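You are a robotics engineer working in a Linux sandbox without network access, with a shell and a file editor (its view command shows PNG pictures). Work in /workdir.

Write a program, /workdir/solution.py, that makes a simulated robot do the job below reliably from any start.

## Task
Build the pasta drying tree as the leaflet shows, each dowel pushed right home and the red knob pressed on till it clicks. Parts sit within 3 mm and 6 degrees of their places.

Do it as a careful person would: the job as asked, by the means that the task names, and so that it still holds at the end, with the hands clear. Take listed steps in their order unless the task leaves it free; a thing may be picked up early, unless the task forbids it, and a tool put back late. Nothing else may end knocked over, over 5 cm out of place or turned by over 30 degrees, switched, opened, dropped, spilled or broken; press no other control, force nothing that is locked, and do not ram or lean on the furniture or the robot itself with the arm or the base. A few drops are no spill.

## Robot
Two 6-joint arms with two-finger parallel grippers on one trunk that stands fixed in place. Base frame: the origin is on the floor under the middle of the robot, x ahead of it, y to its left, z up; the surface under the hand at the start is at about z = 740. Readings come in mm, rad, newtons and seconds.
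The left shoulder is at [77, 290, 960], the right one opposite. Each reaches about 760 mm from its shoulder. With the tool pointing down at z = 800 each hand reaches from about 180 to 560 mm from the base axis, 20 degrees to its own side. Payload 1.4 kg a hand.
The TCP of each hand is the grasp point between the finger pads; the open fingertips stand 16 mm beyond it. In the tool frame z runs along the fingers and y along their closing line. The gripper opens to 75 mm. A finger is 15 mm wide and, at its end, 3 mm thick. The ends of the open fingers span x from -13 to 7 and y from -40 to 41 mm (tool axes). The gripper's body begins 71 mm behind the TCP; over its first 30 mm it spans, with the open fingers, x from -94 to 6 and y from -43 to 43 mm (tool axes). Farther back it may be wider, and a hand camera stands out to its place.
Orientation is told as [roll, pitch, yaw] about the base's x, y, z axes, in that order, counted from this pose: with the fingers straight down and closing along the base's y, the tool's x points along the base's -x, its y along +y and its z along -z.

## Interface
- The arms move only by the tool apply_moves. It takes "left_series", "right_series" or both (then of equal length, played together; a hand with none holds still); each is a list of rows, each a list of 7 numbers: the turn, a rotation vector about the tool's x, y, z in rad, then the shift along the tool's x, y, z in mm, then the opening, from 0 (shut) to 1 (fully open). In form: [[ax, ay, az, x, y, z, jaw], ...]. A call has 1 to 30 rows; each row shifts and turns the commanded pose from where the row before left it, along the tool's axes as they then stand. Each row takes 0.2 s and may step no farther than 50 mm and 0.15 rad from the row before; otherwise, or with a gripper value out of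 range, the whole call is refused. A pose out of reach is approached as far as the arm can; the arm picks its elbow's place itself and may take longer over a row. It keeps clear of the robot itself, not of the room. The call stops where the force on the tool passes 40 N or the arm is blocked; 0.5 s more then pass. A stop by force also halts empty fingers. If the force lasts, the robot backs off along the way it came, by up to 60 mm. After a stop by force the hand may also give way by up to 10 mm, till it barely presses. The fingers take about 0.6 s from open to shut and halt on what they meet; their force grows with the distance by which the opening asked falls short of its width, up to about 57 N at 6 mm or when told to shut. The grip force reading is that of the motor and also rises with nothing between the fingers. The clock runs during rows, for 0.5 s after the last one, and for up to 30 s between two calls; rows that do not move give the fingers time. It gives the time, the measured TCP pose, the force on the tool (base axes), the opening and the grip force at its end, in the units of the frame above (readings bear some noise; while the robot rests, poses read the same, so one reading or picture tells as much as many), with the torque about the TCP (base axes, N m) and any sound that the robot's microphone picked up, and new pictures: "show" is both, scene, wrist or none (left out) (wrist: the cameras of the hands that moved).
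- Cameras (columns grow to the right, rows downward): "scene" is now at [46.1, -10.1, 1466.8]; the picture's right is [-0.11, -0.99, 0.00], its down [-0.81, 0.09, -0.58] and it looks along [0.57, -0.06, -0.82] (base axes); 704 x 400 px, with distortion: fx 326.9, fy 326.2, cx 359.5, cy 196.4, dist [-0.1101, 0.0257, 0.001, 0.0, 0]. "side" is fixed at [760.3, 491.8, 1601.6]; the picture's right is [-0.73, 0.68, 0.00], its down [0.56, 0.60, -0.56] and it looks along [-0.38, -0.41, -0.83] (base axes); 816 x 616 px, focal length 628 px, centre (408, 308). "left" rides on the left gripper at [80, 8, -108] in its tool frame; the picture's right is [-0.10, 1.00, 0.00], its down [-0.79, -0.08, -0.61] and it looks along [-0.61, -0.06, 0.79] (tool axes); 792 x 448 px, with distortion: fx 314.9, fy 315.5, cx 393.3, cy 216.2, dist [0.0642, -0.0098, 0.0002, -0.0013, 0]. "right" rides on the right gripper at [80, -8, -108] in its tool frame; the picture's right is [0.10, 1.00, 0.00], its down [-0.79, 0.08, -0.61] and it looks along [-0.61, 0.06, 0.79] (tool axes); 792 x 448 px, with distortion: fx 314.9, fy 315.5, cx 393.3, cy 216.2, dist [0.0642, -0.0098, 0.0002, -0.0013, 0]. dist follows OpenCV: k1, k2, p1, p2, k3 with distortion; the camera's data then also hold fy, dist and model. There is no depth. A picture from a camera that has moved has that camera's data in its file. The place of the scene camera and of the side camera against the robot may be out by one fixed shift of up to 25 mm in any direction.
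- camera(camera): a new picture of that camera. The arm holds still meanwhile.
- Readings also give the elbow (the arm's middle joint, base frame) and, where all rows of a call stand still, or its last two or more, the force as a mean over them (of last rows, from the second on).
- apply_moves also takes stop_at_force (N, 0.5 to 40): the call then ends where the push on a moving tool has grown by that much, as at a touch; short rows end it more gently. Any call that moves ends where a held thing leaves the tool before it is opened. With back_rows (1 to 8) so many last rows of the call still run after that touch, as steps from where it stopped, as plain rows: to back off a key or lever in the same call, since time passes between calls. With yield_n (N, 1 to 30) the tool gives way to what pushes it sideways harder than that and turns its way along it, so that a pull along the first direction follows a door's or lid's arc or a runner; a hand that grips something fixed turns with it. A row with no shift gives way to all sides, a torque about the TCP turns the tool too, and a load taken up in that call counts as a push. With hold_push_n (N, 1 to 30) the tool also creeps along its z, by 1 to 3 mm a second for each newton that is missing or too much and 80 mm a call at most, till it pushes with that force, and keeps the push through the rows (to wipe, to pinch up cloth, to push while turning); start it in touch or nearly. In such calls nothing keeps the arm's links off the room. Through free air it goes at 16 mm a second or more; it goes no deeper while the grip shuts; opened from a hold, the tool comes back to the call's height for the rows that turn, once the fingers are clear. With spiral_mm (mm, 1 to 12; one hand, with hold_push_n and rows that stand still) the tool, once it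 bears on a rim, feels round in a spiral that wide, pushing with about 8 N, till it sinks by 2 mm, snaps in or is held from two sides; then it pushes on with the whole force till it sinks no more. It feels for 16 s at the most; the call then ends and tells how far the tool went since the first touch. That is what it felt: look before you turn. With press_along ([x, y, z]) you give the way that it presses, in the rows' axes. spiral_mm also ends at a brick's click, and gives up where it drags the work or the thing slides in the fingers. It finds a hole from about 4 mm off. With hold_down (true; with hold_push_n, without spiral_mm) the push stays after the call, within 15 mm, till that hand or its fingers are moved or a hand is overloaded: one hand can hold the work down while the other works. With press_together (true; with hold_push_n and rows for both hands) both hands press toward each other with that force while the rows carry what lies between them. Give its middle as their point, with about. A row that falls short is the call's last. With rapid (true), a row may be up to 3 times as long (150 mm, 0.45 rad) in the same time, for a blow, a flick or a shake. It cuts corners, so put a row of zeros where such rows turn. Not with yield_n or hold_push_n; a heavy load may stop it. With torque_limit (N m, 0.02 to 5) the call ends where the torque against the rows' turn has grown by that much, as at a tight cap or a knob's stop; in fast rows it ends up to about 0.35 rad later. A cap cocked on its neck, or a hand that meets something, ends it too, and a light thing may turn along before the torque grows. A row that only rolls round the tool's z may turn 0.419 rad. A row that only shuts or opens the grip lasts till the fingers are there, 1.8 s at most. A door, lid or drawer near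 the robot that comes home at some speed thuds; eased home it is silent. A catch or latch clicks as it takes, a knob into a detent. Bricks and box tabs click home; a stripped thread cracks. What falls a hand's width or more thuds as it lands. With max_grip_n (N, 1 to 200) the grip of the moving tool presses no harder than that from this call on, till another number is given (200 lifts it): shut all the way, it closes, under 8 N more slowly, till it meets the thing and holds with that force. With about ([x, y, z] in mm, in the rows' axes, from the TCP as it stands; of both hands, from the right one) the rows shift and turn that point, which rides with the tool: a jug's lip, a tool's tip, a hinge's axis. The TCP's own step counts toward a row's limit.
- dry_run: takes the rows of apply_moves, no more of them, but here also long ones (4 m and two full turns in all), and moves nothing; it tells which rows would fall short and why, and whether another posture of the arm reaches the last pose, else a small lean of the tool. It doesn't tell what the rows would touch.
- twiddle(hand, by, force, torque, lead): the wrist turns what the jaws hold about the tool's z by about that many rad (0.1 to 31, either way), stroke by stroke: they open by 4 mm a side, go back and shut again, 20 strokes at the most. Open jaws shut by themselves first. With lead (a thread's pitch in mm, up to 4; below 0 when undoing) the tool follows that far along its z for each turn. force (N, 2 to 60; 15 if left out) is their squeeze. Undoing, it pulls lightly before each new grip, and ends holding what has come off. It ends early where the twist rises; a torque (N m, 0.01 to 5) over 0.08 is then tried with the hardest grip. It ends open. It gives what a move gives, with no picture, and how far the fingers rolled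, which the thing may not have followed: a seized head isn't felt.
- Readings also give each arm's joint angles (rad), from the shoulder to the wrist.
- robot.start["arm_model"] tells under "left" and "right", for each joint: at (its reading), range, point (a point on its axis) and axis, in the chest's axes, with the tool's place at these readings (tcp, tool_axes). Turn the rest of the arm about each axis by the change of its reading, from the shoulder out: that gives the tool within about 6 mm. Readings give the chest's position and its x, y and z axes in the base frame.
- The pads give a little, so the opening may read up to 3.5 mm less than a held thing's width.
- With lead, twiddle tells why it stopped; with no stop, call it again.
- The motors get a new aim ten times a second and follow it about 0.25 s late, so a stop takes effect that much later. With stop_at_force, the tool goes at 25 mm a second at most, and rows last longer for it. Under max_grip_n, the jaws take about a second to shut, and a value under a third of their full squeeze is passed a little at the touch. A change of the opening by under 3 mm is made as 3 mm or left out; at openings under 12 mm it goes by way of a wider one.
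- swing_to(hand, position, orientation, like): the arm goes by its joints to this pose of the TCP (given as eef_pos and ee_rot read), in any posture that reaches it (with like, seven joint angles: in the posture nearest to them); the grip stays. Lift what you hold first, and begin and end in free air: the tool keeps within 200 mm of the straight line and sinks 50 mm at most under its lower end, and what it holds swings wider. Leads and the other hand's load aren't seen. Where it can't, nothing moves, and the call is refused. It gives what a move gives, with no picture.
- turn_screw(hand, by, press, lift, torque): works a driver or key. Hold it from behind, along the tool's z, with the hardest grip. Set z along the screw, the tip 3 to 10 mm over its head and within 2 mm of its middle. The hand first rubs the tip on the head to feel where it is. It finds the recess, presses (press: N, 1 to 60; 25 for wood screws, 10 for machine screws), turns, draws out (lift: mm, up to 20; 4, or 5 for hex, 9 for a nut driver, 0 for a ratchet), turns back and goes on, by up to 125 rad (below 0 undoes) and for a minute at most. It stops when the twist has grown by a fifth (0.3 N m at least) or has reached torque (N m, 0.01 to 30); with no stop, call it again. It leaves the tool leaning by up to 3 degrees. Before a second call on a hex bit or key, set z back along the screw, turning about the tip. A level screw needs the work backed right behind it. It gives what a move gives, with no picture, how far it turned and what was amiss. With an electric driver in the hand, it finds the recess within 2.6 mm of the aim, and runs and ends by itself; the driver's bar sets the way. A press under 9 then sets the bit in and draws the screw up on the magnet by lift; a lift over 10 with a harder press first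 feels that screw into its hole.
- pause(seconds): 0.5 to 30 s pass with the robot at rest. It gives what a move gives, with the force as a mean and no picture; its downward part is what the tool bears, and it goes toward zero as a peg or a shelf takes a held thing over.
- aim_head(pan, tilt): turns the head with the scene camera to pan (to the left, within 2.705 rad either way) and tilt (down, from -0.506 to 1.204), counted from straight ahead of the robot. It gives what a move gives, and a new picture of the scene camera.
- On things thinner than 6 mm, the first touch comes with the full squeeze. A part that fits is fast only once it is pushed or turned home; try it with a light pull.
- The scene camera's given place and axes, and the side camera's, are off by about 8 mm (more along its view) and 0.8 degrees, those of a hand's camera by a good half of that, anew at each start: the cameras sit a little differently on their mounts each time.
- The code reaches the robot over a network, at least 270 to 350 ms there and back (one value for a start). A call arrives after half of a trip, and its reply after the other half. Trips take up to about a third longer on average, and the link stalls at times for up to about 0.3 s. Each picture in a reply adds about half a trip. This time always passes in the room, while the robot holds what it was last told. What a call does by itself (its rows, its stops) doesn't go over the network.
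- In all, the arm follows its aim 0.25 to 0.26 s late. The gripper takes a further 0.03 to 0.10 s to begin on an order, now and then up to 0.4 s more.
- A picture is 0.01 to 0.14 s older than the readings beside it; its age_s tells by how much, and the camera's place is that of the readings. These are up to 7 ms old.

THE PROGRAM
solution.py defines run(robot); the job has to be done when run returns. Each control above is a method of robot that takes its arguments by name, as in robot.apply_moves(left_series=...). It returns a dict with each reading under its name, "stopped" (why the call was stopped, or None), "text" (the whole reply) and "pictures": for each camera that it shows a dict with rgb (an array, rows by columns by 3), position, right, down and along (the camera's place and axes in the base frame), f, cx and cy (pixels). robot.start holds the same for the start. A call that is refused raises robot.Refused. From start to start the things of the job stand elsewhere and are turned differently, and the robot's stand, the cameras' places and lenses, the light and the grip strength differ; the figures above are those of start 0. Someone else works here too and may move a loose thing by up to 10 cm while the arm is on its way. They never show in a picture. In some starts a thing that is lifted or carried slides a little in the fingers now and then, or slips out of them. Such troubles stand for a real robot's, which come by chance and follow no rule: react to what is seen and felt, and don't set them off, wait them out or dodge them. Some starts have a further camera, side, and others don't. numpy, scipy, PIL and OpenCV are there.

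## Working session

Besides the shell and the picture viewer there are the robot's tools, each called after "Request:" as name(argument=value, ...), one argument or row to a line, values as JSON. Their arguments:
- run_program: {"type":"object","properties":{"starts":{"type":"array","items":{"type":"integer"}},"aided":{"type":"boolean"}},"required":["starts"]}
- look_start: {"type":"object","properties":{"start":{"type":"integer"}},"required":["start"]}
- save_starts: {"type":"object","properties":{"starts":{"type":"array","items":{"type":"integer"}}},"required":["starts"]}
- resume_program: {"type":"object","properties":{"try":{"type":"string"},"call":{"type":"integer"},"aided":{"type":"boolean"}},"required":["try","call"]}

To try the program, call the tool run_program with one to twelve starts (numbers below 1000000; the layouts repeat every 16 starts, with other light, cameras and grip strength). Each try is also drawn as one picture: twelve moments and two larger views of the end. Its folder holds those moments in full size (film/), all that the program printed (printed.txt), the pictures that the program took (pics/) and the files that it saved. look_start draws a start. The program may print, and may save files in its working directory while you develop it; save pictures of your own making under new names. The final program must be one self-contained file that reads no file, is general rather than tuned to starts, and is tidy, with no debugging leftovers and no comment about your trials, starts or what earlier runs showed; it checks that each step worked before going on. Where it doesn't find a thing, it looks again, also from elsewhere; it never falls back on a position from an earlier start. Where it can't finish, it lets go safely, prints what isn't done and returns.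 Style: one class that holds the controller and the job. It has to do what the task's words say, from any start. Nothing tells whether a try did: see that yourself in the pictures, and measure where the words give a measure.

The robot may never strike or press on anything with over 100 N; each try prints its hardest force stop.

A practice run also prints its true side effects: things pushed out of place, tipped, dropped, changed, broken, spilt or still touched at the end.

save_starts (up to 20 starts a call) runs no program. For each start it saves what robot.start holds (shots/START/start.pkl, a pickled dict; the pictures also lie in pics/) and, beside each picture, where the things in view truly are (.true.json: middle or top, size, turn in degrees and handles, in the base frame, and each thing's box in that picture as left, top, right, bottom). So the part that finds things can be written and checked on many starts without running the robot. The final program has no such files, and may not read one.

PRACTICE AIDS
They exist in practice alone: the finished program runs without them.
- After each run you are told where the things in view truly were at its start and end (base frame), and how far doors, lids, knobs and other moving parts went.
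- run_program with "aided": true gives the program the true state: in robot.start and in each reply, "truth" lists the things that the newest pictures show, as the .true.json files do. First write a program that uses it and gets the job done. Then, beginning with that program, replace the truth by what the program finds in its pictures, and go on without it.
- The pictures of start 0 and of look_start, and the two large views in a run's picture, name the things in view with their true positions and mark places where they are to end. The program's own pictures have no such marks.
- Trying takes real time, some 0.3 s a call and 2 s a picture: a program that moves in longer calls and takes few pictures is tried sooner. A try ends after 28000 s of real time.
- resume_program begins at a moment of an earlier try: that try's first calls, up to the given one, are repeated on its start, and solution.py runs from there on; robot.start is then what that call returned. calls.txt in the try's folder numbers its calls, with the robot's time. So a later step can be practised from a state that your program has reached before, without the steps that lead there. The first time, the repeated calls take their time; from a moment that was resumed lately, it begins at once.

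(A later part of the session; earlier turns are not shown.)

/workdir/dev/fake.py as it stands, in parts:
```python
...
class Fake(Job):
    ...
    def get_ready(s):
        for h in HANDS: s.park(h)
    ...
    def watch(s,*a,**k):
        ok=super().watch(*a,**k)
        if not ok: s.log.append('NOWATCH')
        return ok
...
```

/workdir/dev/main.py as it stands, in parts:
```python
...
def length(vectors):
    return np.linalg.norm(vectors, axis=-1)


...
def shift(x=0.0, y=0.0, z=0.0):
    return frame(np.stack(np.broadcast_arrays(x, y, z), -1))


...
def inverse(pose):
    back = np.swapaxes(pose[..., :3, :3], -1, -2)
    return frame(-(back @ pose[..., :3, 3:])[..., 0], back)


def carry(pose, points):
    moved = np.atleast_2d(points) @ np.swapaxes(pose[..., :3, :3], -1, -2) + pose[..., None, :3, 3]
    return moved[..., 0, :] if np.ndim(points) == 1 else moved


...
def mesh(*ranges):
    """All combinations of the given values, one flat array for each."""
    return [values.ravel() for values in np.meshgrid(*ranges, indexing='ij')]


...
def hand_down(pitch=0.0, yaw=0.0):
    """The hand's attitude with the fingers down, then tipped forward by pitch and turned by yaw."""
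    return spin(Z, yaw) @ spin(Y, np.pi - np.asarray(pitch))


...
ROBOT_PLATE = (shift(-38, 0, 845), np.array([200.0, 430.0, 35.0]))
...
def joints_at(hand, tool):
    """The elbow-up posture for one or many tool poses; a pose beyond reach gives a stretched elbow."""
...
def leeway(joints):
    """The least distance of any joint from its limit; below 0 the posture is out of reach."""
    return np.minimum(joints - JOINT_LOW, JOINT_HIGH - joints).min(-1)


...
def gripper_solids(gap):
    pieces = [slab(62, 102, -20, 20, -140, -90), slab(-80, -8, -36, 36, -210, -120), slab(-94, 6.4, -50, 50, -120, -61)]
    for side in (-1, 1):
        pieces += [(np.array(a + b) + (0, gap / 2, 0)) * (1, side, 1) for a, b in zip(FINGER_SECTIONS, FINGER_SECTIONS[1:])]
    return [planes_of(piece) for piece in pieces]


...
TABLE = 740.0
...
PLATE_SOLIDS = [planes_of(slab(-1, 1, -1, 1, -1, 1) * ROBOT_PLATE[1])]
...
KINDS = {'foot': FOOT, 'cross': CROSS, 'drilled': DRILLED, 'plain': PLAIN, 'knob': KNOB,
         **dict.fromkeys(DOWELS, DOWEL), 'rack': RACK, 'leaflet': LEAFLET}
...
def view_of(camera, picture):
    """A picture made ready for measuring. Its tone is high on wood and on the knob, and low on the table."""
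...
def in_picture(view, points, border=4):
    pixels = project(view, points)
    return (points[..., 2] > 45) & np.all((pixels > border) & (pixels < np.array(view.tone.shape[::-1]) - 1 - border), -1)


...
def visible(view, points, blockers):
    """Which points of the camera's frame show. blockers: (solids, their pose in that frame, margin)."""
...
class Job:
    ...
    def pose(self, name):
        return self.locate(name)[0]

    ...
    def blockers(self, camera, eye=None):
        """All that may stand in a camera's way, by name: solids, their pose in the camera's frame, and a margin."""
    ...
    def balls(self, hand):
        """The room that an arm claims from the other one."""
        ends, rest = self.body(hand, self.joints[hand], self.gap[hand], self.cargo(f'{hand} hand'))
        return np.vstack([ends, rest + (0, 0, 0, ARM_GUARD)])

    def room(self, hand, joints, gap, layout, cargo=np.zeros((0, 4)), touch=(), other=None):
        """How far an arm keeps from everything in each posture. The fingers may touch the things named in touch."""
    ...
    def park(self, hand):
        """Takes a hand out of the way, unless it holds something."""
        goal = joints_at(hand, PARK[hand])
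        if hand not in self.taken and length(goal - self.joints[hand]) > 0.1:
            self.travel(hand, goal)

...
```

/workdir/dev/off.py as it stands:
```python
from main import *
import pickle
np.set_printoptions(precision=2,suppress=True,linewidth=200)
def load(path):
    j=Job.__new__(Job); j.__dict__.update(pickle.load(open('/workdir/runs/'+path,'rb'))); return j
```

```bash
cd /workdir/dev; cat src/40_pictures*; cat > t15.py <<'E'
from fake import *
from replay import show
def cover(j,hand,x,y,z=TABLE+20):
    eye=j.pose(hand); cells=np.stack([x,y,np.full(x.shape,z)],-1).reshape(-1,3)
    view=view_of(hand,j.robot.start['pictures'][hand]); p=carry(inverse(eye),cells)
    return (visible(view,p,[b for n,b in j.blockers(hand).items() if n not in KINDS])&in_picture(view,p,25)&(length(p)<650)).reshape(x.shape)
if __name__=='__main__':
    j=Fake(2); j.get_ready()
    x,y=np.meshgrid(np.arange(280,129,-15.),np.arange(560,-561,-12.),indexing='ij')
    for hand,point,dist,pitch in eval(sys.argv[1]):
        ok=j.watch(hand,np.array(point,float),dist,pitch,KINDS)
        print(hand,point,ok,j.pose(hand)[:3,3],j.pose(hand)[:3,2],j.joints[hand])
        if ok:
            for xx,r in zip(x[:,0],cover(j,hand,x,y)): print(int(xx),''.join('.#'[int(v)] for v in r))
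        j.park(hand)
E
python3 t15.py "[('right',(170,-130,760),300,0.0),('left',(170,130,760),300,0.0),('right',(170,0,760),300,0.0),('right',(170,-400,760),300,0.0)]"
```

```text
# ---------------------------------------------------------------------------------------------- pictures

def view_of(camera, picture):
    """A picture made ready for measuring. Its tone is high on wood and on the knob, and low on the table."""
    axes = Rotation.from_matrix(np.c_[picture['right'], picture['down'], picture['along']]).as_matrix()
    image = cv2.GaussianBlur(np.asarray(picture['rgb'], np.float32), (0, 0), 0.7)
    red, _, blue = np.moveaxis(np.log(image + 15), -1, 0)
    return Box(camera=camera, image=image, tone=red - blue + 0.5 * np.minimum(blue, 4.3),
               given=frame(picture['position'], axes), focal=np.array([picture['f'], picture.get('fy', picture['f'])]),
               centre=np.array([picture['cx'], picture['cy']]) - 0.5, dist=np.asarray(picture.get('dist', np.zeros(5)), float))


def project(view, points):
    """Pixels of points in the camera's frame."""
    depth = np.maximum(points[..., 2], 1e-3)
    x, y = points[..., 0] / depth, points[..., 1] / depth
    k1, k2, p1, p2, k3 = view.dist
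    r2 = np.minimum(x * x + y * y, 2.5)
    gain = 1 + r2 * (k1 + r2 * (k2 + r2 * k3))
    bent = (x * gain + 2 * p1 * x * y + p2 * (r2 + 2 * x * x), y * gain + p1 * (r2 + 2 * y * y) + 2 * p2 * x * y)
    return np.stack(bent, -1) * view.focal + view.centre


def in_picture(view, points, border=4):
    pixels = project(view, points)
    return (points[..., 2] > 45) & np.all((pixels > border) & (pixels < np.array(view.tone.shape[::-1]) - 1 - border), -1)


def sample(image, pixels, method=cv2.INTER_LINEAR):
    """Values of an image at a two-dimensional array of pixels."""
    pixels = np.clip(pixels, -5000, 5000).astype(np.float32)
    return cv2.remap(image, pixels[..., 0], pixels[..., 1], method, borderMode=cv2.BORDER_REPLICATE)


def hidden(points, eye, solids, margin):
    """Which points lie behind one of the solids, grown by margin, as seen from eye."""
    covered = np.zeros(len(points), bool)
    for planes in solids:
        start = planes[:, :3] @ eye + planes[:, 3] - margin
        slope = (points - eye) @ planes[:, :3].T
        cross = -start / np.where(np.abs(slope) < 1e-9, 1e-9, slope)
        covered |= np.where(slope < -1e-9, cross, 0).max(1) < np.where(slope < -1e-9, 1, cross).min(1).clip(None, 1)
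    return covered


def visible(view, points, blockers):
    """Which points of the camera's frame show. blockers: (solids, their pose in that frame, margin)."""
    shown = in_picture(view, points)
    for solids, pose, margin in blockers:
        if shown.any():
            back = inverse(pose)
            shown[shown] = ~hidden(carry(back, points[shown]), back[:3, 3], solids, margin)
    return shown


def outline(view, model, pose, blockers=()):
    """The numbers of a shape's edge samples that show, and which of them lie on its silhouette."""
    sight = inverse(pose)[:3, 3] - model.points
    first, second = np.sum(sight * model.first, 1) > 0, np.sum(sight * model.second, 1) > 0
    picks = np.flatnonzero(np.where(model.smooth, first ^ second, first | second))
    points = model.points[picks] + model.sunk[picks, None] * unit(sight[picks])
    picks = picks[visible(view, carry(pose, points), [(model.solids, pose, -0.05), *blockers])]
    return picks, (first ^ second)[picks]


def trace(view, model, pose, picks):
    """Where edge samples lie in the picture, their outward normals, and how they move with the shape's pose."""
    points = carry(pose, model.points[picks])
    pixels = project(view, points)
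    by_shift = np.stack([project(view, points + 0.01 * axis) - pixels for axis in (X, Y, Z)], -1) * 100
    along = unit(np.einsum('nij,nj->ni', by_shift, model.tangents[picks] @ pose[:3, :3].T))
    outward = np.einsum('nij,nj->ni', by_shift, (model.first[picks] + model.second[picks]) @ pose[:3, :3].T)
    normals = np.c_[-along[:, 1], along[:, 0]]
    normals *= np.where(np.sum(outward * normals, 1) < 0, -1, 1)[:, None]
    return Box(pixels=pixels, normals=normals, scale=view.focal[0] / points[:, 2],
               slopes=np.concatenate([by_shift, np.cross(points[:, None], by_shift)], -1))


def edges_near(view, line, reach):
    """For each sample the three strongest edges within reach.

    Gives their offsets along its normal and, from 0 to 1, how clear they are and how much like wood on their inner side.
    """
    steps = np.arange(-reach - 2, reach + 2.01, 0.5)
    across = line.pixels[:, None] + steps[:, None] * line.normals[:, None]
    along = (line.normals[:, ::-1] * (1, -1))[:, None]
    profile = sum(sample(view.image, across + side * along, cv2.INTER_CUBIC) for side in (-1.5, 0, 1.5)).clip(0) / 3
    slope = length(profile[:, 4:-2] - profile[:, 2:-4])
    before, middle, after = slope[:, :-2], slope[:, 1:-1], slope[:, 2:]
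    peaks = np.where((middle > before) & (middle >= after), middle, 0)
    places = steps[4:-4] + 0.25 * (before - after) / np.minimum(before - 2 * middle + after, -1e-6)
    warmth = np.log((profile[:, :-8, 0] + 5) / (profile[:, :-8, 2] + 5))
    peaks, places, warmth = (np.take_along_axis(values, np.argsort(-peaks, 1)[:, :3], 1) for values in (peaks, places, warmth))
    strength = peaks * np.clip(110 / (profile.mean((1, 2)) + 25), 0.9, 2.2)[:, None]
    trust = np.clip(strength / 14 - 0.15, 0, 1) * (0.7 + 0.3 * strength / (strength[:, :1] + 1e-6))
    return places, trust, np.clip(0.3 + 3.5 * warmth, 0.3, 1)


def contrast(tone, inner, outer):
    """From -1 to 1: how much more like wood the inner pixels are than the outer ones; 0 where the tone is blanked."""
    return np.nan_to_num(np.tanh((sample(tone, inner) - sample(tone, outer)) / 0.4))


def relief(view, tone, inner, outer):
    """Like contrast, but for wood that lies on wood: where the outer pixels are blanked, any change of shade counts."""
    inside, outside = (np.log(sample(view.image, pixels) + 15) for pixels in (inner, outer))
    shade = np.tanh(length(inside - outside) / 0.4) * np.sign(inside[..., 0] - inside[..., 2] - 0.2)
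    return np.where(np.isnan(sample(tone, outer)), 0.5 * shade, contrast(tone, inner, outer))


def ridge(view, tone, inner, outer):
    """Like contrast, but for a thin rod: how much brighter wood at the inner pixels is than what lies on both sides."""
    middle, *sides = (np.log(sample(view.image, pixels) + 15) for pixels in (inner, outer, 2 * inner - outer))
    height = np.tanh((middle[..., 0] - np.maximum(*sides)[..., 0]).clip(0) / 0.25) * (middle[..., 0] - middle[..., 2] > 0.15)
    return np.where(np.isnan(sample(tone, inner)), 0.1 * height, 1.3 * height - 0.3)


def scan(view, eye, rate, thing, stances, spots):
    """Tries a thing in every stance on every spot; gives each spot's best pose and how its silhouette is rated."""
    back, model, scores = inverse(eye), thing.rough, []
    gap = min(7.0, thing.boxes[0][1].min() + 1.5)
    for stance in stances:
        points = carry(stance, model.points) + spots[:, None]
        tangents, first, second = (v @ stance[:3, :3].T for v in (model.tangents, model.first, model.second))
        sight = eye[:3, 3] - points
        rim = (np.sum(sight * first, -1) > 0) ^ (np.sum(sight * second, -1) > 0)
        used = rim.any(0)
        outward = unit(np.cross(tangents[used], sight[:, used]))
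        outward *= gap * np.sign(np.sum(outward * (first + second)[used], -1, keepdims=True))
        inner, outer = (project(view, carry(back, points[:, used] + side * outward)) for side in (-0.7, 1))
        scores.append(np.sum(rate(inner, outer) * rim[:, used], 1) / rim.sum(1))
    return frame(spots) @ stances[np.argmax(scores, 0)], np.max(scores, 0)


def patches(mask, share=1.0):
    """The largest patch of a mask, and those that have at least this share of its size."""
    labels = cv2.connectedComponents(cv2.morphologyEx(mask.astype(np.uint8), cv2.MORPH_OPEN, np.ones((3, 3))))[1]
    sizes = np.bincount(labels[labels > 0], minlength=1)
    return (sizes >= max(share * sizes.max(), 1))[labels]


def blank(view, eye, tone, thing, pose):
    """Blanks the part of a tone picture that a thing covers."""
    cover = np.zeros(tone.shape, np.uint8)
    for centre, half in thing.boxes:
        corners = carry(inverse(eye) @ pose @ centre, slab(-1, 1, -1, 1, -1, 1) * half)
        cv2.fillConvexPoly(cover, cv2.convexHull(project(view, corners).clip(-5000, 5000).round().astype(np.int32)), 1)
    tone[cover > 0] = np.nan


def darkness(view, thing, pose, blockers=()):
    """How dark the picture is where a thing at this pose (in the camera's frame) has its holes, summed over them."""
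    total = 0.0
    for pit in thing.pits:
        mouth = pose @ pit
        facing = -unit(mouth[:3, 3]) @ mouth[:3, 2]
        points = carry(mouth, np.array([(0, 0, 0.2), (16, 0, 0.2), (-16, 0, 0.2)]))
        if facing > 0.2 and visible(view, points[:1], blockers)[0]:
            hole, *beside = np.log(sample(view.image, project(view, points)[None])[0, :, 0] + 10)
            total += np.clip(np.mean(beside) - hole, 0, 1.5) - 0.25
    return total


right (170, -130, 760) True [ 191.66 -230.69 1041.6 ] [-0.19  0.58 -0.79] [ 1.09 -0.21  2.2   1.15  0.   -0.69]
280 ............................................#################.................................
265 ..............................................###############.................................
250 ................................................##############................................
235 ...................................................###########................................
220 ....................................................##########................................
205 ................................###############################...............................
190 ..............................#################################...............................
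175 ...............................#################################..............................
160 ...............................#################################..............................
145 ..............................................................................................
130 ..............................................................................................
left (170, 130, 760) True [ 191.35  230.53 1041.09] [-0.19 -0.59 -0.79] [-1.09 -0.21  2.2   1.15  0.    0.7 ]
280 ..................................################............................................
265 .................................###############..............................................
250 .................................#############................................................
235 ................................###########...................................................
220 ................................##########....................................................
205 ................................#################################.............................
190 ...............................#################################..............................
175 ...............................#################################..............................
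160 ..............................##################################..............................
145 ..............................................................................................
130 ..............................................................................................
right (170, 0, 760) True [ 188.03  -99.76 1041.45] [-0.16  0.59 -0.79] [ 1.27  0.26  1.72  1.16  0.   -0.48]
280 ..................................################............................................
265 ....................................##############............................................
250 ......................................#############...........................................
235 .........................................##########...........................................
220 ........................................############..........................................
205 ...................#################################..........................................
190 ....................################################..........................................
175 ....................#################################.........................................
160 ....................#################################.........................................
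145 ..............................................................................................
130 ..............................................................................................
right (170, -400, 760) True [ 257.57 -227.49 1062.68] [-0.3  -0.71 -0.64] [-0.18 -0.43  2.16  1.48  0.21  1.88]
280 .............................................................................#################
265 ............................................................................##################
250 ............................................................................################..
235 ...........................................................................#################..
220 ...........................................................................###################
205 ..........................................................................####################
190 ..........................................................................####################
175 .........................................................................#####################
160 .........................................................................#####################
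145 ........................................................................######################
130 .........................................................................................#####
```

```bash
cd /workdir/dev; python3 t15.py "[('right',(140,-130,760),380,0.3),('right',(150,-130,755),380,0.3),('right',(150,-50,755),380,0.3),('right',(150,-200,755),380,0.3),('right',(150,-330,755),380,0.3),('right',(150,-400,755),380,0.3)]"
```

```text
right (140, -130, 760) False [ 131.18 -406.11 1089.96] [ 0.52 -0.55 -0.65] [-0.91 -0.19  1.9   1.23 -0.   -0.01]
right (150, -130, 755) True [ 298.67 -268.83 1074.61] [-0.61  0.48 -0.64] [ 0.57 -0.32  2.05  1.48 -0.21 -1.83]
280 ......................##################################......................................
265 ......................###################################.....................................
250 ......................#####################################...................................
235 ......................#######################################.................................
220 .......................########################################...............................
205 .......................#########################################..............................
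190 .......................###########################################............................
175 .......................#############################################..........................
160 ........................#############################################.........................
145 ........................#####################...#######################.......................
130 ..............................................................................................
right (150, -50, 755) True [ 263.45 -293.03 1022.85] [-0.44  0.78 -0.46] [ 0.48 -0.36  2.19  1.3  -0.44 -1.53]
280 ......................################################........................................
265 ......................#################################.......................................
250 ......................##################################......................................
235 ......................###################################.....................................
220 ........................##################################....................................
205 ...............................###########################....................................
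190 ........................................###################...................................
175 .......................................#####################..................................
160 ...................................##########################.................................
145 ..............................###############################.................................
130 ..............................................................................................
right (150, -200, 755) False [ 132.57 -407.25 1090.33] [ 0.51 -0.56 -0.65] [-0.91 -0.18  1.89  1.23  0.   -0.01]
right (150, -330, 755) False [ 132.57 -407.25 1090.33] [ 0.51 -0.56 -0.65] [-0.91 -0.18  1.89  1.23  0.   -0.01]
right (150, -400, 755) False [ 132.57 -407.25 1090.33] [ 0.51 -0.56 -0.65] [-0.91 -0.18  1.89  1.23  0.   -0.01]
```

```bash
cd /workdir/dev; cat > t16.py <<'E'
from fake import *
j=Fake(2); j.get_ready(); hand='right'
x,y=np.meshgrid(np.arange(215,129,-14.),np.arange(560,-561,-14.),indexing='ij')
cells=np.stack([x,y,np.full(x.shape,TABLE+25)],-1).reshape(-1,3)
view=view_of(hand,j.robot.start['pictures'][hand])
X_,Y_,Z_,P_,W_=mesh(np.arange(220,421,40),np.arange(-520,101,40),(960,1000,1040),np.arange(-0.4,0.7,0.2),np.arange(-3.2,3.2,0.2))
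poses=shift(X_,Y_,Z_)@hand_down(P_,W_); q=joints_at(hand,poses); ok=np.flatnonzero(leeway(q)>0.1)
ok=ok[j.room(hand,q[ok],75,{},other=j.balls('left'))>40]; print(len(ok))
C=[]
for k in ok:
    eye=poses[k]@j.values[hand]; p=carry(inverse(eye),cells)
    bl=[(gripper_solids(75)[2:] if not C else G,inverse(j.values[hand]),4.0),(PLATE_SOLIDS,inverse(eye)@ROBOT_PLATE[0],3.0)]; G=bl[0][0]
    C.append(visible(view,p,bl)&in_picture(view,p,30)&(length(p)<560))
C=np.array(C); pickle.dump((C,ok,X_,Y_,Z_,P_,W_,q),open('/tmp/c.pkl','wb'))
left=(y<20).ravel()
for it in range(3):
    sc=(C&left).sum(1); 
    for b in np.argsort(-sc)[:4]: k=ok[b]; print(sc[b],X_[k],Y_[k],Z_[k],P_[k].round(1),W_[k].round(1),q[k])
    b=np.argmax(sc)
    for xx,r in zip(x[:,0],C[b].reshape(x.shape)): print(int(xx),''.join('.#'[int(v)] for v in r))
    left&=~C[b]
E
time python3 t16.py
```

```text
13675
207 300 -240 1000 -0.2 2.4 [ 0.54 -0.23  2.    1.32  0.19 -1.86]
207 300 -160 1000 -0.2 2.6 [ 0.8  -0.1   1.89  1.31  0.19 -1.81]
204 260 -160 1000 -0.2 2.8 [ 0.91 -0.26  2.02  1.32  0.19 -1.89]
202 300 -200 1000 -0.2 2.4 [ 0.69 -0.14  1.92  1.33  0.2  -1.71]
215 ............................................###############################......
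201 ...........................................#################################.....
187 ..........................................#################..################....
173 ........................................##################....################...
159 .........................................#################....##################.
145 ..........................................###############.....###################
131 ..........................................................................#######
61 300 -160 960 0.2 2.4 [ 0.56  0.03  1.86  1.31 -0.19 -1.84]
60 340 -240 960 0.0 2.2 [ 0.36  0.    1.9   1.24 -0.   -1.84]
59 300 -80 960 0.2 2.6 [ 0.77  0.21  1.65  1.33 -0.19 -1.83]
58 300 -200 960 0.2 2.2 [ 0.43 -0.04  1.92  1.3  -0.2  -1.77]
215 .......................................#####################.....................
201 ......................................#######################....................
187 .....................................##########################..................
173 ...................................#############################.................
159 ..................................###############################................
145 .................................#################################...............
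131 ................................##################.#################.............
25 380 -520 960 0.2 -2.2 [-0.63  0.46  1.32  1.36  0.2   1.57]
25 300 -480 960 0.4 -2.4 [-0.57  0.16  1.72  1.37  0.39  1.86]
25 420 -320 960 0.2 -1.6 [-0.08  0.34  1.48  1.31  0.2   1.52]
25 420 -400 1000 -0.4 1.8 [ 0.01  0.22  1.62  1.21  0.39 -1.81]
215 ......................................................................###########
201 ....................................................................#############
187 ...................................................................##############
173 ..................................................................###############
159 .................................................................################
145 ...............................................................##################
131 ..............................................................###############..##
real	0m5.944s
user	0m5.888s
sys	0m0.360s
```

```bash
cd /workdir/dev; cat src/80_join*; cat ../runs/046_start120/printed.txt; ls ../runs/046_start120/pics | grep png | head -90 | tr '\n' ' '
```

```text
    # ------------------------------------------------------------------------------------------ joining

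    def miss(self, name, base, place):
        """How a part lies off a place on its base, along and about the axes of that place."""
        return twist_of(inverse(self.pose(base) @ place) @ self.pose(name))

    def is_home(self, name, base):
        """The knob is home once it has clicked, and any other part once it is seen to be."""
        miss = self.miss(name, base, self.seats[name])
        deep = self.snapped and miss[2] < 5 if name == 'knob' else miss[2] < 2.2
        return deep and length(miss[:2]) < 2.5 and length(miss[3:5]) < 4 * DEGREE

    def line_up(self, hand, name, base, place, tolerance):
        """Steers a held part to a place on its base, by what both hands' cameras see.

        Every try has the same run-up, so that the joints' friction repeats itself and can be trimmed away.
        """
        ends = self.posture(hand, self.holding(hand, self.pose(base) @ place @ shift(z=(0, 10))))
        run_up = np.copysign(np.maximum(np.abs(ends[1] - ends[0]), 0.016), ends[1] - ends[0])
        for attempt in range(7):
            self.check_grip(hand, self.pose(base) @ self.seats[name])
            goal = self.posture(hand, self.holding(hand, self.pose(base) @ place))
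            start = goal + self.trim[hand] - JOINT_FRICTION * np.sign(run_up) + run_up
            self.send({hand: np.vstack([self.paced(hand, start[None], 15), start - np.outer((0, 0.5, 1), run_up)])})
            self.trim[hand] = self.trim[hand] + np.clip(goal - self.joints[hand], -0.03, 0.03) / (attempt + 1.2)
            self.loosen(name, spread(0.2, 0.1))
            self.confirm([name, base], *HANDS)
            miss = self.miss(name, base, place)
            if length(miss * (1, 1, 0.15, 20, 20, 20)) < tolerance * (1 + attempt / 10):
                return
        if length(miss[:2]) > 3:
            raise RuntimeError(f'the {KINDS[name].label} cannot be lined up')

    def feel(self, name, base):
        """Looks at a part that is being pushed, when it and its base may have given way. Gives how far it is from home."""
        if self.parents['foot'] is None:
            self.jog('foot', 0.5, 0.3)
        self.rattle()
        for hand in self.taken:
            self.loosen(f'{hand} hand', spread(1.5, 0.7))
            self.loosen(self.taken[hand].name, spread(0.5, 0.5))
        self.confirm([name, base], *HANDS)
        return self.miss(name, base, self.seats[name])[2]

    def pusher(self, hand, name, join):
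        """Gives a function that pushes a held part in, as from some height. A hand that holds the base pushes back."""
        rest = self.pose(join.base)
        home, holds = rest @ self.seats[name], {each: self.holding(each, frame()) for each in self.taken}

        def push(force, height, bias=0.0):
            postures = {each: self.posture(each, rest @ hold) for each, hold in holds.items()}
            postures[hand] = self.posture(hand, home @ shift(z=height) @ holds[hand]) + bias
            self.lean(postures, home[:3, 3], {each: (-force if each == hand else force) * home[:3, 2] for each in holds})

        return push

    def enter(self, hand, name, join):
        """Gets the end of a held part into its joint, with a light push under which the chamfers guide it.

        If it stops on the rim all the same, it backs off and aims a little aside.
        """
        seat = self.seats[name]
        for aside in ((0, 0), (0, 0), (0.8, 0), (-0.8, 0), (0, 0.8), (0, -0.8)):
            self.line_up(hand, name, join.base, shift(z=join.high) @ seat @ shift(*aside, join.depth + 6), join.play)
            push, axis = self.pusher(hand, name, join), (self.pose(join.base) @ seat)[:3, 2]
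            self.advance(hand, (join.depth - 4 - self.miss(name, join.base, seat)[2]) * axis)
            push(LIGHT_PUSH, join.depth - 4)
            if self.feel(name, join.base) < join.depth - 3.5:
                return
            push(0.0, join.depth + 12)
        raise RuntimeError(f'the {KINDS[name].label} does not go in')

    def lodge(self, name, join, left):
        """Takes a part to sit in its joint, so far from home. The shallower it sits, the more it may droop."""
        droop = 1.5 + max(left, 0) / 6
        self.put(name, join.base, self.seats[name] @ shift(z=max(left - 1, 0)), spread((0.4, 0.4, 3), (droop, droop, 2)))

    def press(self, hand, name, join):
        """Pushes a part home with a growing force, keeping it in line."""
        seat, push, hold = self.seats[name], self.pusher(hand, name, join), self.holding(hand, frame())
        left, force, bias = self.miss(name, join.base, seat)[2], 0.4 * join.firm, np.zeros(6)
        try:
            while force <= STRONGEST_PUSH and not (self.snapped if name == 'knob' else left <= 1.0 + (force > join.firm + 5)):
                push(force, max(left - 14, -3), bias)
                before, left = left, self.feel(name, join.base)
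                in_line = self.posture(hand, self.pose(join.base) @ seat @ shift(z=left) @ hold)
                bias += 0.6 * np.clip(in_line - self.joints[hand], -0.05, 0.05)
                force += 0.0 if before - left > 5 else 3.0
        finally:
            self.lodge(name, join, left)
        push(min(STRONGEST_PUSH, max(join.firm, force + 3)), -2, bias)

    def regrip(self, name, join, costs, hands):
        """Takes hold again of a part that is on its seat but not home."""
        twins = inverse(self.seats[name]) @ join.seats
        alike = np.abs(twins[:, None] - KINDS[name].twins).max((2, 3)).min(1, keepdims=True) < 1e-6
        plan = self.plan(name, self.pose(name) @ twins, np.where(alike, costs, np.inf), np.zeros(3), hands)
        if plan is None:
            raise RuntimeError(f'there is no grip on the {KINDS[name].label}')
        plan.twin, self.seats[name] = twins[plan.goal], join.seats[plan.goal]
        self.take_hold(name, plan)
        self.hang(name, f'{plan.hand} hand')
        return plan.hand

    def bring(self, name, join, costs, hands):
        """Fetches a part and holds it before its joint."""
        seats, away = self.pose(join.base) @ join.seats, shift(z=join.depth + 35)
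        plan = self.fetch(name, seats, costs=costs, away=away[2, 3] * seats[0, :3, 2], hands=hands)
        self.seats[name], self.snapped = join.seats[plan.goal], False
        self.travel(plan.hand, self.posture(plan.hand, self.holding(plan.hand, self.pose(join.base) @ self.seats[name] @ away)))
        return plan.hand

    def mount(self, name, join, costs=0.0, hands=HANDS):
        """Puts a part on its base, pushes it home, and looks whether it is. A weak grip only serves to get it in."""
        base = join.base
        for _ in range(3):
            fresh = not self.on_seat(name)
            hand = (self.bring if fresh else self.regrip)(name, join, costs, hands)
            self.taken[hand].join, weak = join, fresh and self.taken[hand].plan.weak
            if OTHER[hand] not in self.taken:
                mouth = carry(self.pose(base) @ self.seats[name], join.depth * Z)
                self.watch(OTHER[hand], mouth, 190, 0.7, [name, base], join.depth + 45)
            self.check_load(hand, *HANDS)
            if self.miss(name, base, self.seats[name])[2] > join.depth:
                self.enter(hand, name, join)
            if weak:
                self.lodge(name, join, self.miss(name, base, self.seats[name])[2])
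            else:
                self.press(hand, name, join)
            self.relax()
            self.let_go(hand)
            self.feel(name, base)
            if not weak and self.is_home(name, base):
                self.placed[name] = join
                return
        raise RuntimeError(f'the {KINDS[name].label} is not home')

    # ------------------------------------------------------------------------------------------ the dowels

    def turn_tree(self, hole):
        """Turns the tree on its site, stroke by stroke, till a hole faces the pushing hand, and holds the post behind it."""
        for _ in range(10):
            now = self.pose('drilled')
            turn = wrapped(PUSH_HEADING - heading((now @ MOUTHS[hole])[:3, 2]))
            back = self.site - now[:2, 3]
            faces = abs(turn) < 9 * DEGREE and length(back) < 30
            stroke = 0.0 if faces or length(back) > 50 else np.clip(1.05 * turn, -52 * DEGREE, 52 * DEGREE)
            goal = shift(*unit(back) * min(length(back), 8 if length(back) < 25 else 45)) @ now @ spin(Z, stroke)
            if HOLDER not in self.taken:
                grips = steadying_grips([hole] if faces else range(8))
                plan = self.plan('drilled', goal[None], away=np.zeros(3), hands=[HOLDER], grips=grips)
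                if plan is None:
                    raise RuntimeError('there is no grip on the tree')
                self.take_hold('drilled', plan)
                self.uproot('drilled', f'{HOLDER} hand')
                self.rattle()
                self.check_load(HOLDER, HOLDER)
                if faces:
                    return
            self.slide(HOLDER, self.holding(HOLDER, goal))
            self.relax()
            self.release_tree()
        raise RuntimeError('the tree does not turn')

    def release_tree(self):
        self.rattle()
        now = self.pose('foot')
        self.ground('foot', shift(*now[:2, 3], TABLE) @ spin(Z, heading(now[:3, 0])))
        self.let_go(HOLDER)
        self.confirm(['drilled'], HOLDER)

    def pushing_costs(self, seats, grips):
        """For each seat and grip: how far the pusher's joints give, and how much the two arms' aims would clash."""
        joints = self.posture(PUSHER, seats[:, None] @ grips.poses)
        costs, reached = np.full(joints.shape[:-1], np.inf), leeway(joints) > 0
        joints, point, force = joints[reached], seats[0, :3, 3], STRONGEST_PUSH * seats[0, :3, 2]
        leads = {PUSHER: self.lead(PUSHER, joints, point, -force), HOLDER: self.lead(HOLDER, self.joints[HOLDER], point, force)}
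        gaps = [gap_to_balls(hand_balls(arm_at(PUSHER, joints + share * leads[PUSHER]).tool, grips.opening * (share == 0)),
                             hand_balls(arm_at(HOLDER, self.joints[HOLDER] + share * leads[HOLDER]).tool, self.gap[HOLDER]))
                for share in np.linspace(0, 1, 9)]
        clash = np.clip(-5 - np.min(gaps, 0), 0, None) + np.clip(25 - gaps[0], 0, None)
        beyond = np.clip(-0.1 - leeway(joints + leads[PUSHER]), 0, None)
        costs[reached] = 6 * np.abs(leads[PUSHER]).max(-1) + clash / 6 + 10 * beyond
        return costs

    def choose_dowel(self, seats, costs):
        """A loose dowel that the pushing hand can take: one that has fallen, or else the nearest."""
        spare = sorted((name for name in self.loose() if name in DOWELS),
                       key=lambda name: (name not in self.dropped, length(carry(self.pose(name), DOWEL.middle) - SHOULDER[PUSHER])))
        if not spare:
            raise RuntimeError('no dowel is to be seen')
        return next((name for name in spare if self.plan(name, seats, costs, np.zeros(3), [PUSHER])), spare[0])

    def add_dowel(self, hole):
        if HOLDER not in self.taken:
            self.make_sure('foot')
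            self.clear_site()
        self.turn_tree(hole)
        join = DOWEL_JOINS[hole]
        seats = self.pose('drilled') @ join.seats
        costs = self.pushing_costs(seats, GRIPS[DOWELS[0]])
        self.mount(next(filter(self.on_seat, DOWELS), None) or self.choose_dowel(seats, costs), join, costs, [PUSHER])

Trouble with the cross bar: the foot bar is not where it was
Trouble with the plain post: the plain post does not go in
Trouble with the plain post: the plain post does not go in
000_left.png 000_right.png 000_scene.png 000_side.png 002_left.png 004_left.png 007_right.png 010_right.png 011_scene.png 012_scene.png 015_left.png 021_right.png 024_right.png 026_right.png 036_right.png 040_right.png 048_right.png 051_right.png 056_right.png 058_right.png 068_right.png 071_right.png 074_right.png 078_right.png 079_scene.png 083_right.png 085_right.png 091_right.png 095_left.png 096_right.png 098_left.png 099_right.png 1000_right.png 1002_left.png 1003_right.png 1008_left.png 1009_right.png 1012_right.png 1013_scene.png 1016_right.png 1019_right.png 1021_right.png 1027_right.png 1029_right.png 102_left.png 1033_right.png 1036_right.png 1039_right.png 103_right.png 1041_right.png 1048_right.png 1052_left.png 1053_right.png 1055_left.png 1056_right.png 1058_left.png 1059_right.png 105_left.png 1061_left.png 1062_right.png 1064_left.png 1065_right.png 1069_left.png 106_right.png 1070_right.png 1072_left.png 1073_right.png 1075_left.png 1076_right.png 1078_left.png 1079_right.png 1081_left.png 1082_right.png 1084_left.png 1085_right.png 1087_left.png 1088_right.png 108_left.png 1093_left.png 1094_right.png 109_right.png 112_left.png 113_right.png 116_left.png 117_right.png 120_left.png 121_right.png 123_left.png 124_right.png 126_left.png 
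```

```bash
cd /workdir/dev; cat ed.py; cat debug.py | head -150; cat script_run.py
```

```text
import glob
def _p(path):
    return (glob.glob(f'/workdir/dev/src/{path}*.py') or ['/workdir/dev/'+path])[0]
def sub(path, old, new, count=1):
    path=_p(path)
    s=open(path).read(); assert old in s,(path,old[:70]); open(path,'w').write(s.replace(old,new,count))
def between(path, a, b, new):
    path=_p(path)
    s=open(path).read(); i=s.index(a); j=s.index(b,i) if b else len(s); open(path,'w').write(s[:i]+new+s[j:])

import pickle, time, traceback, resource
np.set_printoptions(precision=2, suppress=True, linewidth=200)
TRUE = {'pegged foot bar': 'foot', 'cross bar': 'cross', 'plain post': 'plain', 'drilled post': 'drilled', 'top knob': 'knob'}


class Spy:
    def __init__(s, robot, job):
        s.robot, s.job, s.start, s.calls, s.Refused, s.pics = robot, job, robot.start, 0, robot.Refused, []
        s.truth, s.clock = robot.start.get('truth'), 0

    def __getattr__(s, name):
        def call(**k):
            r = getattr(s.robot, name)(**k)
            s.calls += 1
            s.clock = r.get('clock', s.clock)
            if r.get('truth'):
                s.truth = r['truth']
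            for cam, p in r.get('pictures', {}).items():
                s.pics.append((s.calls, cam))
                if False:
                    pickle.dump(dict(picture=p, truth=r.get('truth'), state=s.job.state()), open(f'pic_{s.job.base + s.calls:04d}_{cam}.pkl', 'wb'))
            if r.get('stopped') or any(w in r.get('text', '').lower() for w in ('sound', 'click', 'thud', 'heard', 'short')):
                s.job.note('TEXT', [l for l in r['text'].split('\n') if not l.startswith(('left_', 'right_', 'chest', 'head', 'clock', 'left joints', 'right joints'))])
            return r
        return call


class Debug(Job):
    def __init__(s, robot, path=None):
        s.file, s.base = open('notes.txt', 'w'), 0
        if path:
            s.robot = Spy(robot, s); s.restore('/workdir/runs/' + path)
        else:
            super().__init__(Spy(robot, s))

    def state(s):
        return {k: v for k, v in s.__dict__.items() if k not in ('robot', 'file', 'recover', 'steps')}

    def checkpoint(s, tag):
        if not hasattr(s, 'aim'): return
        state = s.state(); state['base'] = s.base + s.robot.calls
        pickle.dump(state, open(f'state_{state["base"]:04d}.pkl', 'wb'))
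        s.note('CHECKPOINT', tag)

    def restore(s, path):
        s.__dict__.update(pickle.load(open(path, 'rb')))

    def note(s, *a):
        print(f'[{s.base + s.robot.calls} {s.robot.clock:.0f}s]', *a, file=s.file, flush=True)

    def support(s, name, sights):
        v = s.sup[name] = super().support(name, sights)
        return v

    def see(s, views, names=None):
        t = time.time(); s.sup = {}
        n = s.base + s.robot.calls; s.count = s.count + 1 if s.__dict__.get('seen_at') == n else 1; s.seen_at = n
        packed = [{**vars(v), 'tone': None, 'image': cv2.imencode('.png', np.clip(v.image + 0.5, 0, 255).astype(np.uint8), [16, 1])[1]} for v in views]
        pickle.dump(dict(state=s.state(), views=packed, names=names, truth=s.robot.truth), open(f'see_{n:04d}_{s.count}.pkl', 'wb'))
        seen = super().see(views, names)
        s.note('see', ''.join(v.camera[0] for v in views), ' '.join(f'{n.replace("dowel ", "d")}={100*v:.0f}' for n, v in sorted(s.sup.items())),
               'MISSED' * any(v <= FOUND for v in seen.values()), *[n.replace('dowel ', 'd') for n in seen if seen[n] <= FOUND], f'{time.time() - t:.1f}s')
        return seen

    def follow(s, names, *cameras):
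        s.asked = names; before = {n: s.values[n] for n in names}
        missing = super().follow(names, *cameras); s.asked = None
        for n in names:
            d = twist_of(inverse(before[n]) @ s.values[n])
            if length(d * (1, 1, 1, 80, 80, 0)) > 5 and s.parents[n]:
                s.note('SLID', n, d[:3].round(1), np.degrees(d[3:]).round(1), f'{s.sup.get(n, -1):.2f}')
        return missing

    def refit(s, name, views):
        s.merits = []; t = time.time(); v = super().refit(name, views)
        s.note('refit', name, f'{v:.2f} merit', ' '.join(f'{100*m:.0f}' for m in s.merits), f'{time.time() - t:.1f}s')
        return v

    def merit(s, sights):
        s.__dict__.setdefault('merits', []).append(Job.merit(sights)); return s.merits[-1]

    def tow(s, name):
        s.note('TOW', name); super().tow(name); s.note('true', [t for t in s.robot.truth or [] if TRUE.get(t['name']) == name])

    def miss(s, name, base, place):
        m = super().miss(name, base, place)
        if name in DOWELS:
            R = (s.pose(base) @ place)[:3, :3]; U = np.c_[Z, np.cross(R[:, 2], Z), R[:, 2]].T @ R
        else:
            U = np.eye(3)
        text = f'miss {name} {(U @ m[:3]).round(1)} {np.degrees(U @ m[3:]).round(1)}'
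        if text != s.__dict__.get('said'):
            s.note(text); s.said = text
        return m

    def attempt(s, label, step):
        s.note('STEP', label); s.checkpoint(label); t = time.time()
        def traced(f):
            def g():
                try:
                    f()
                except Exception as e:
                    s.fails = s.__dict__.get('fails', 0) + 1
                    s.note('FAIL', label, repr(e), ' < '.join(f'{x.name}:{x.lineno}' for x in traceback.extract_tb(e.__traceback__)[:0:-1][:7]))
                    s.checkpoint('failed')
                    if s.fails > MAXFAIL or not isinstance(e, RuntimeError):
                        raise SystemExit
                    raise
            return g
        s.recover = traced(lambda: Job.recover(s))
        ok = super().attempt(label, traced(step))
        del s.recover
        s.note('DONE', label, ok, f'{time.time() - t:.0f}s real', f'{time.process_time():.0f}s cpu', f'{resource.getrusage(0).ru_maxrss // 1024}MB')
        return ok

    def take_hold(s, name, plan):
        g = plan.grip
        d = f'p{np.degrees(np.arcsin(-g[2,2])):.0f}@{g[2,3]:.0f}' if name in DOWELS else f'p{np.degrees(np.arccos(-g[2,2])):.0f} {g[:3,3].round()}'
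        s.note('GRIP', name, plan.hand, d, f'cost {plan.cost:.1f}')
        super().take_hold(name, plan)
        s.note('gap', s.gap[plan.hand])

    def lean(s, postures, point, forces):
        super().lean(postures, point, forces)
        if any(length(f) for f in forces.values()):
            s.note('lean', ' '.join(f'{h} {length(f):.0f} felt {s.force[h] @ unit(f + 1e-9):.0f} err {np.abs(s.aim[h] - s.joints[h]).max():.2f}' for h, f in forces.items()))

    def feel(s, name, base):
        z = super().feel(name, base)
        s.note('true', s.depth(name, base))
        return z

    def depth(s, name, base):
        T = s.robot.truth or []
        post = [t for t in T if t['name'] == 'drilled post']
        if name in DOWELS and post:
            mine = carry(s.pose(name), DOWEL.middle)
            d = min((t for t in T if t['name'] == 'dowel'), key=lambda t: length(t['centre'] - mine), default=None)
            return d and f"r {length((np.array(d['centre']) - post[0]['centre'])[:2]):.1f} tilt {d['tilt']} post {post[0]['centre']} {post[0]['tilt']}"
        return s.true(name, base)

    def true(s, name, base='foot'):
        T = {TRUE.get(t['name']): t for t in s.robot.truth or []}
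        if name in T and base in T:
            return f"{np.array(T[name]['centre']) - T[base]['centre']} z{T[name]['foot_top_z']} yaw{T[name]['yaw'] - T[base]['yaw']} tilt{T[name]['tilt']}"

    def errors(s):
        out = []
        for t in s.robot.truth or []:
MAXFAIL = 5
RESUME = None
def run(robot):
    j = Debug(robot, RESUME and RESUME[0])
    if RESUME:
        label = RESUME[1].lstrip('!'); j.fails = 0
        steps = j.steps(); steps = steps[[l for l, _ in steps].index(label):]
        if RESUME[1][0] == '!':
            steps = [('recover', lambda: Job.recover(j))] + steps
        j.steps = lambda: steps
    try:
        j.run()
    except SystemExit:
        pass
```

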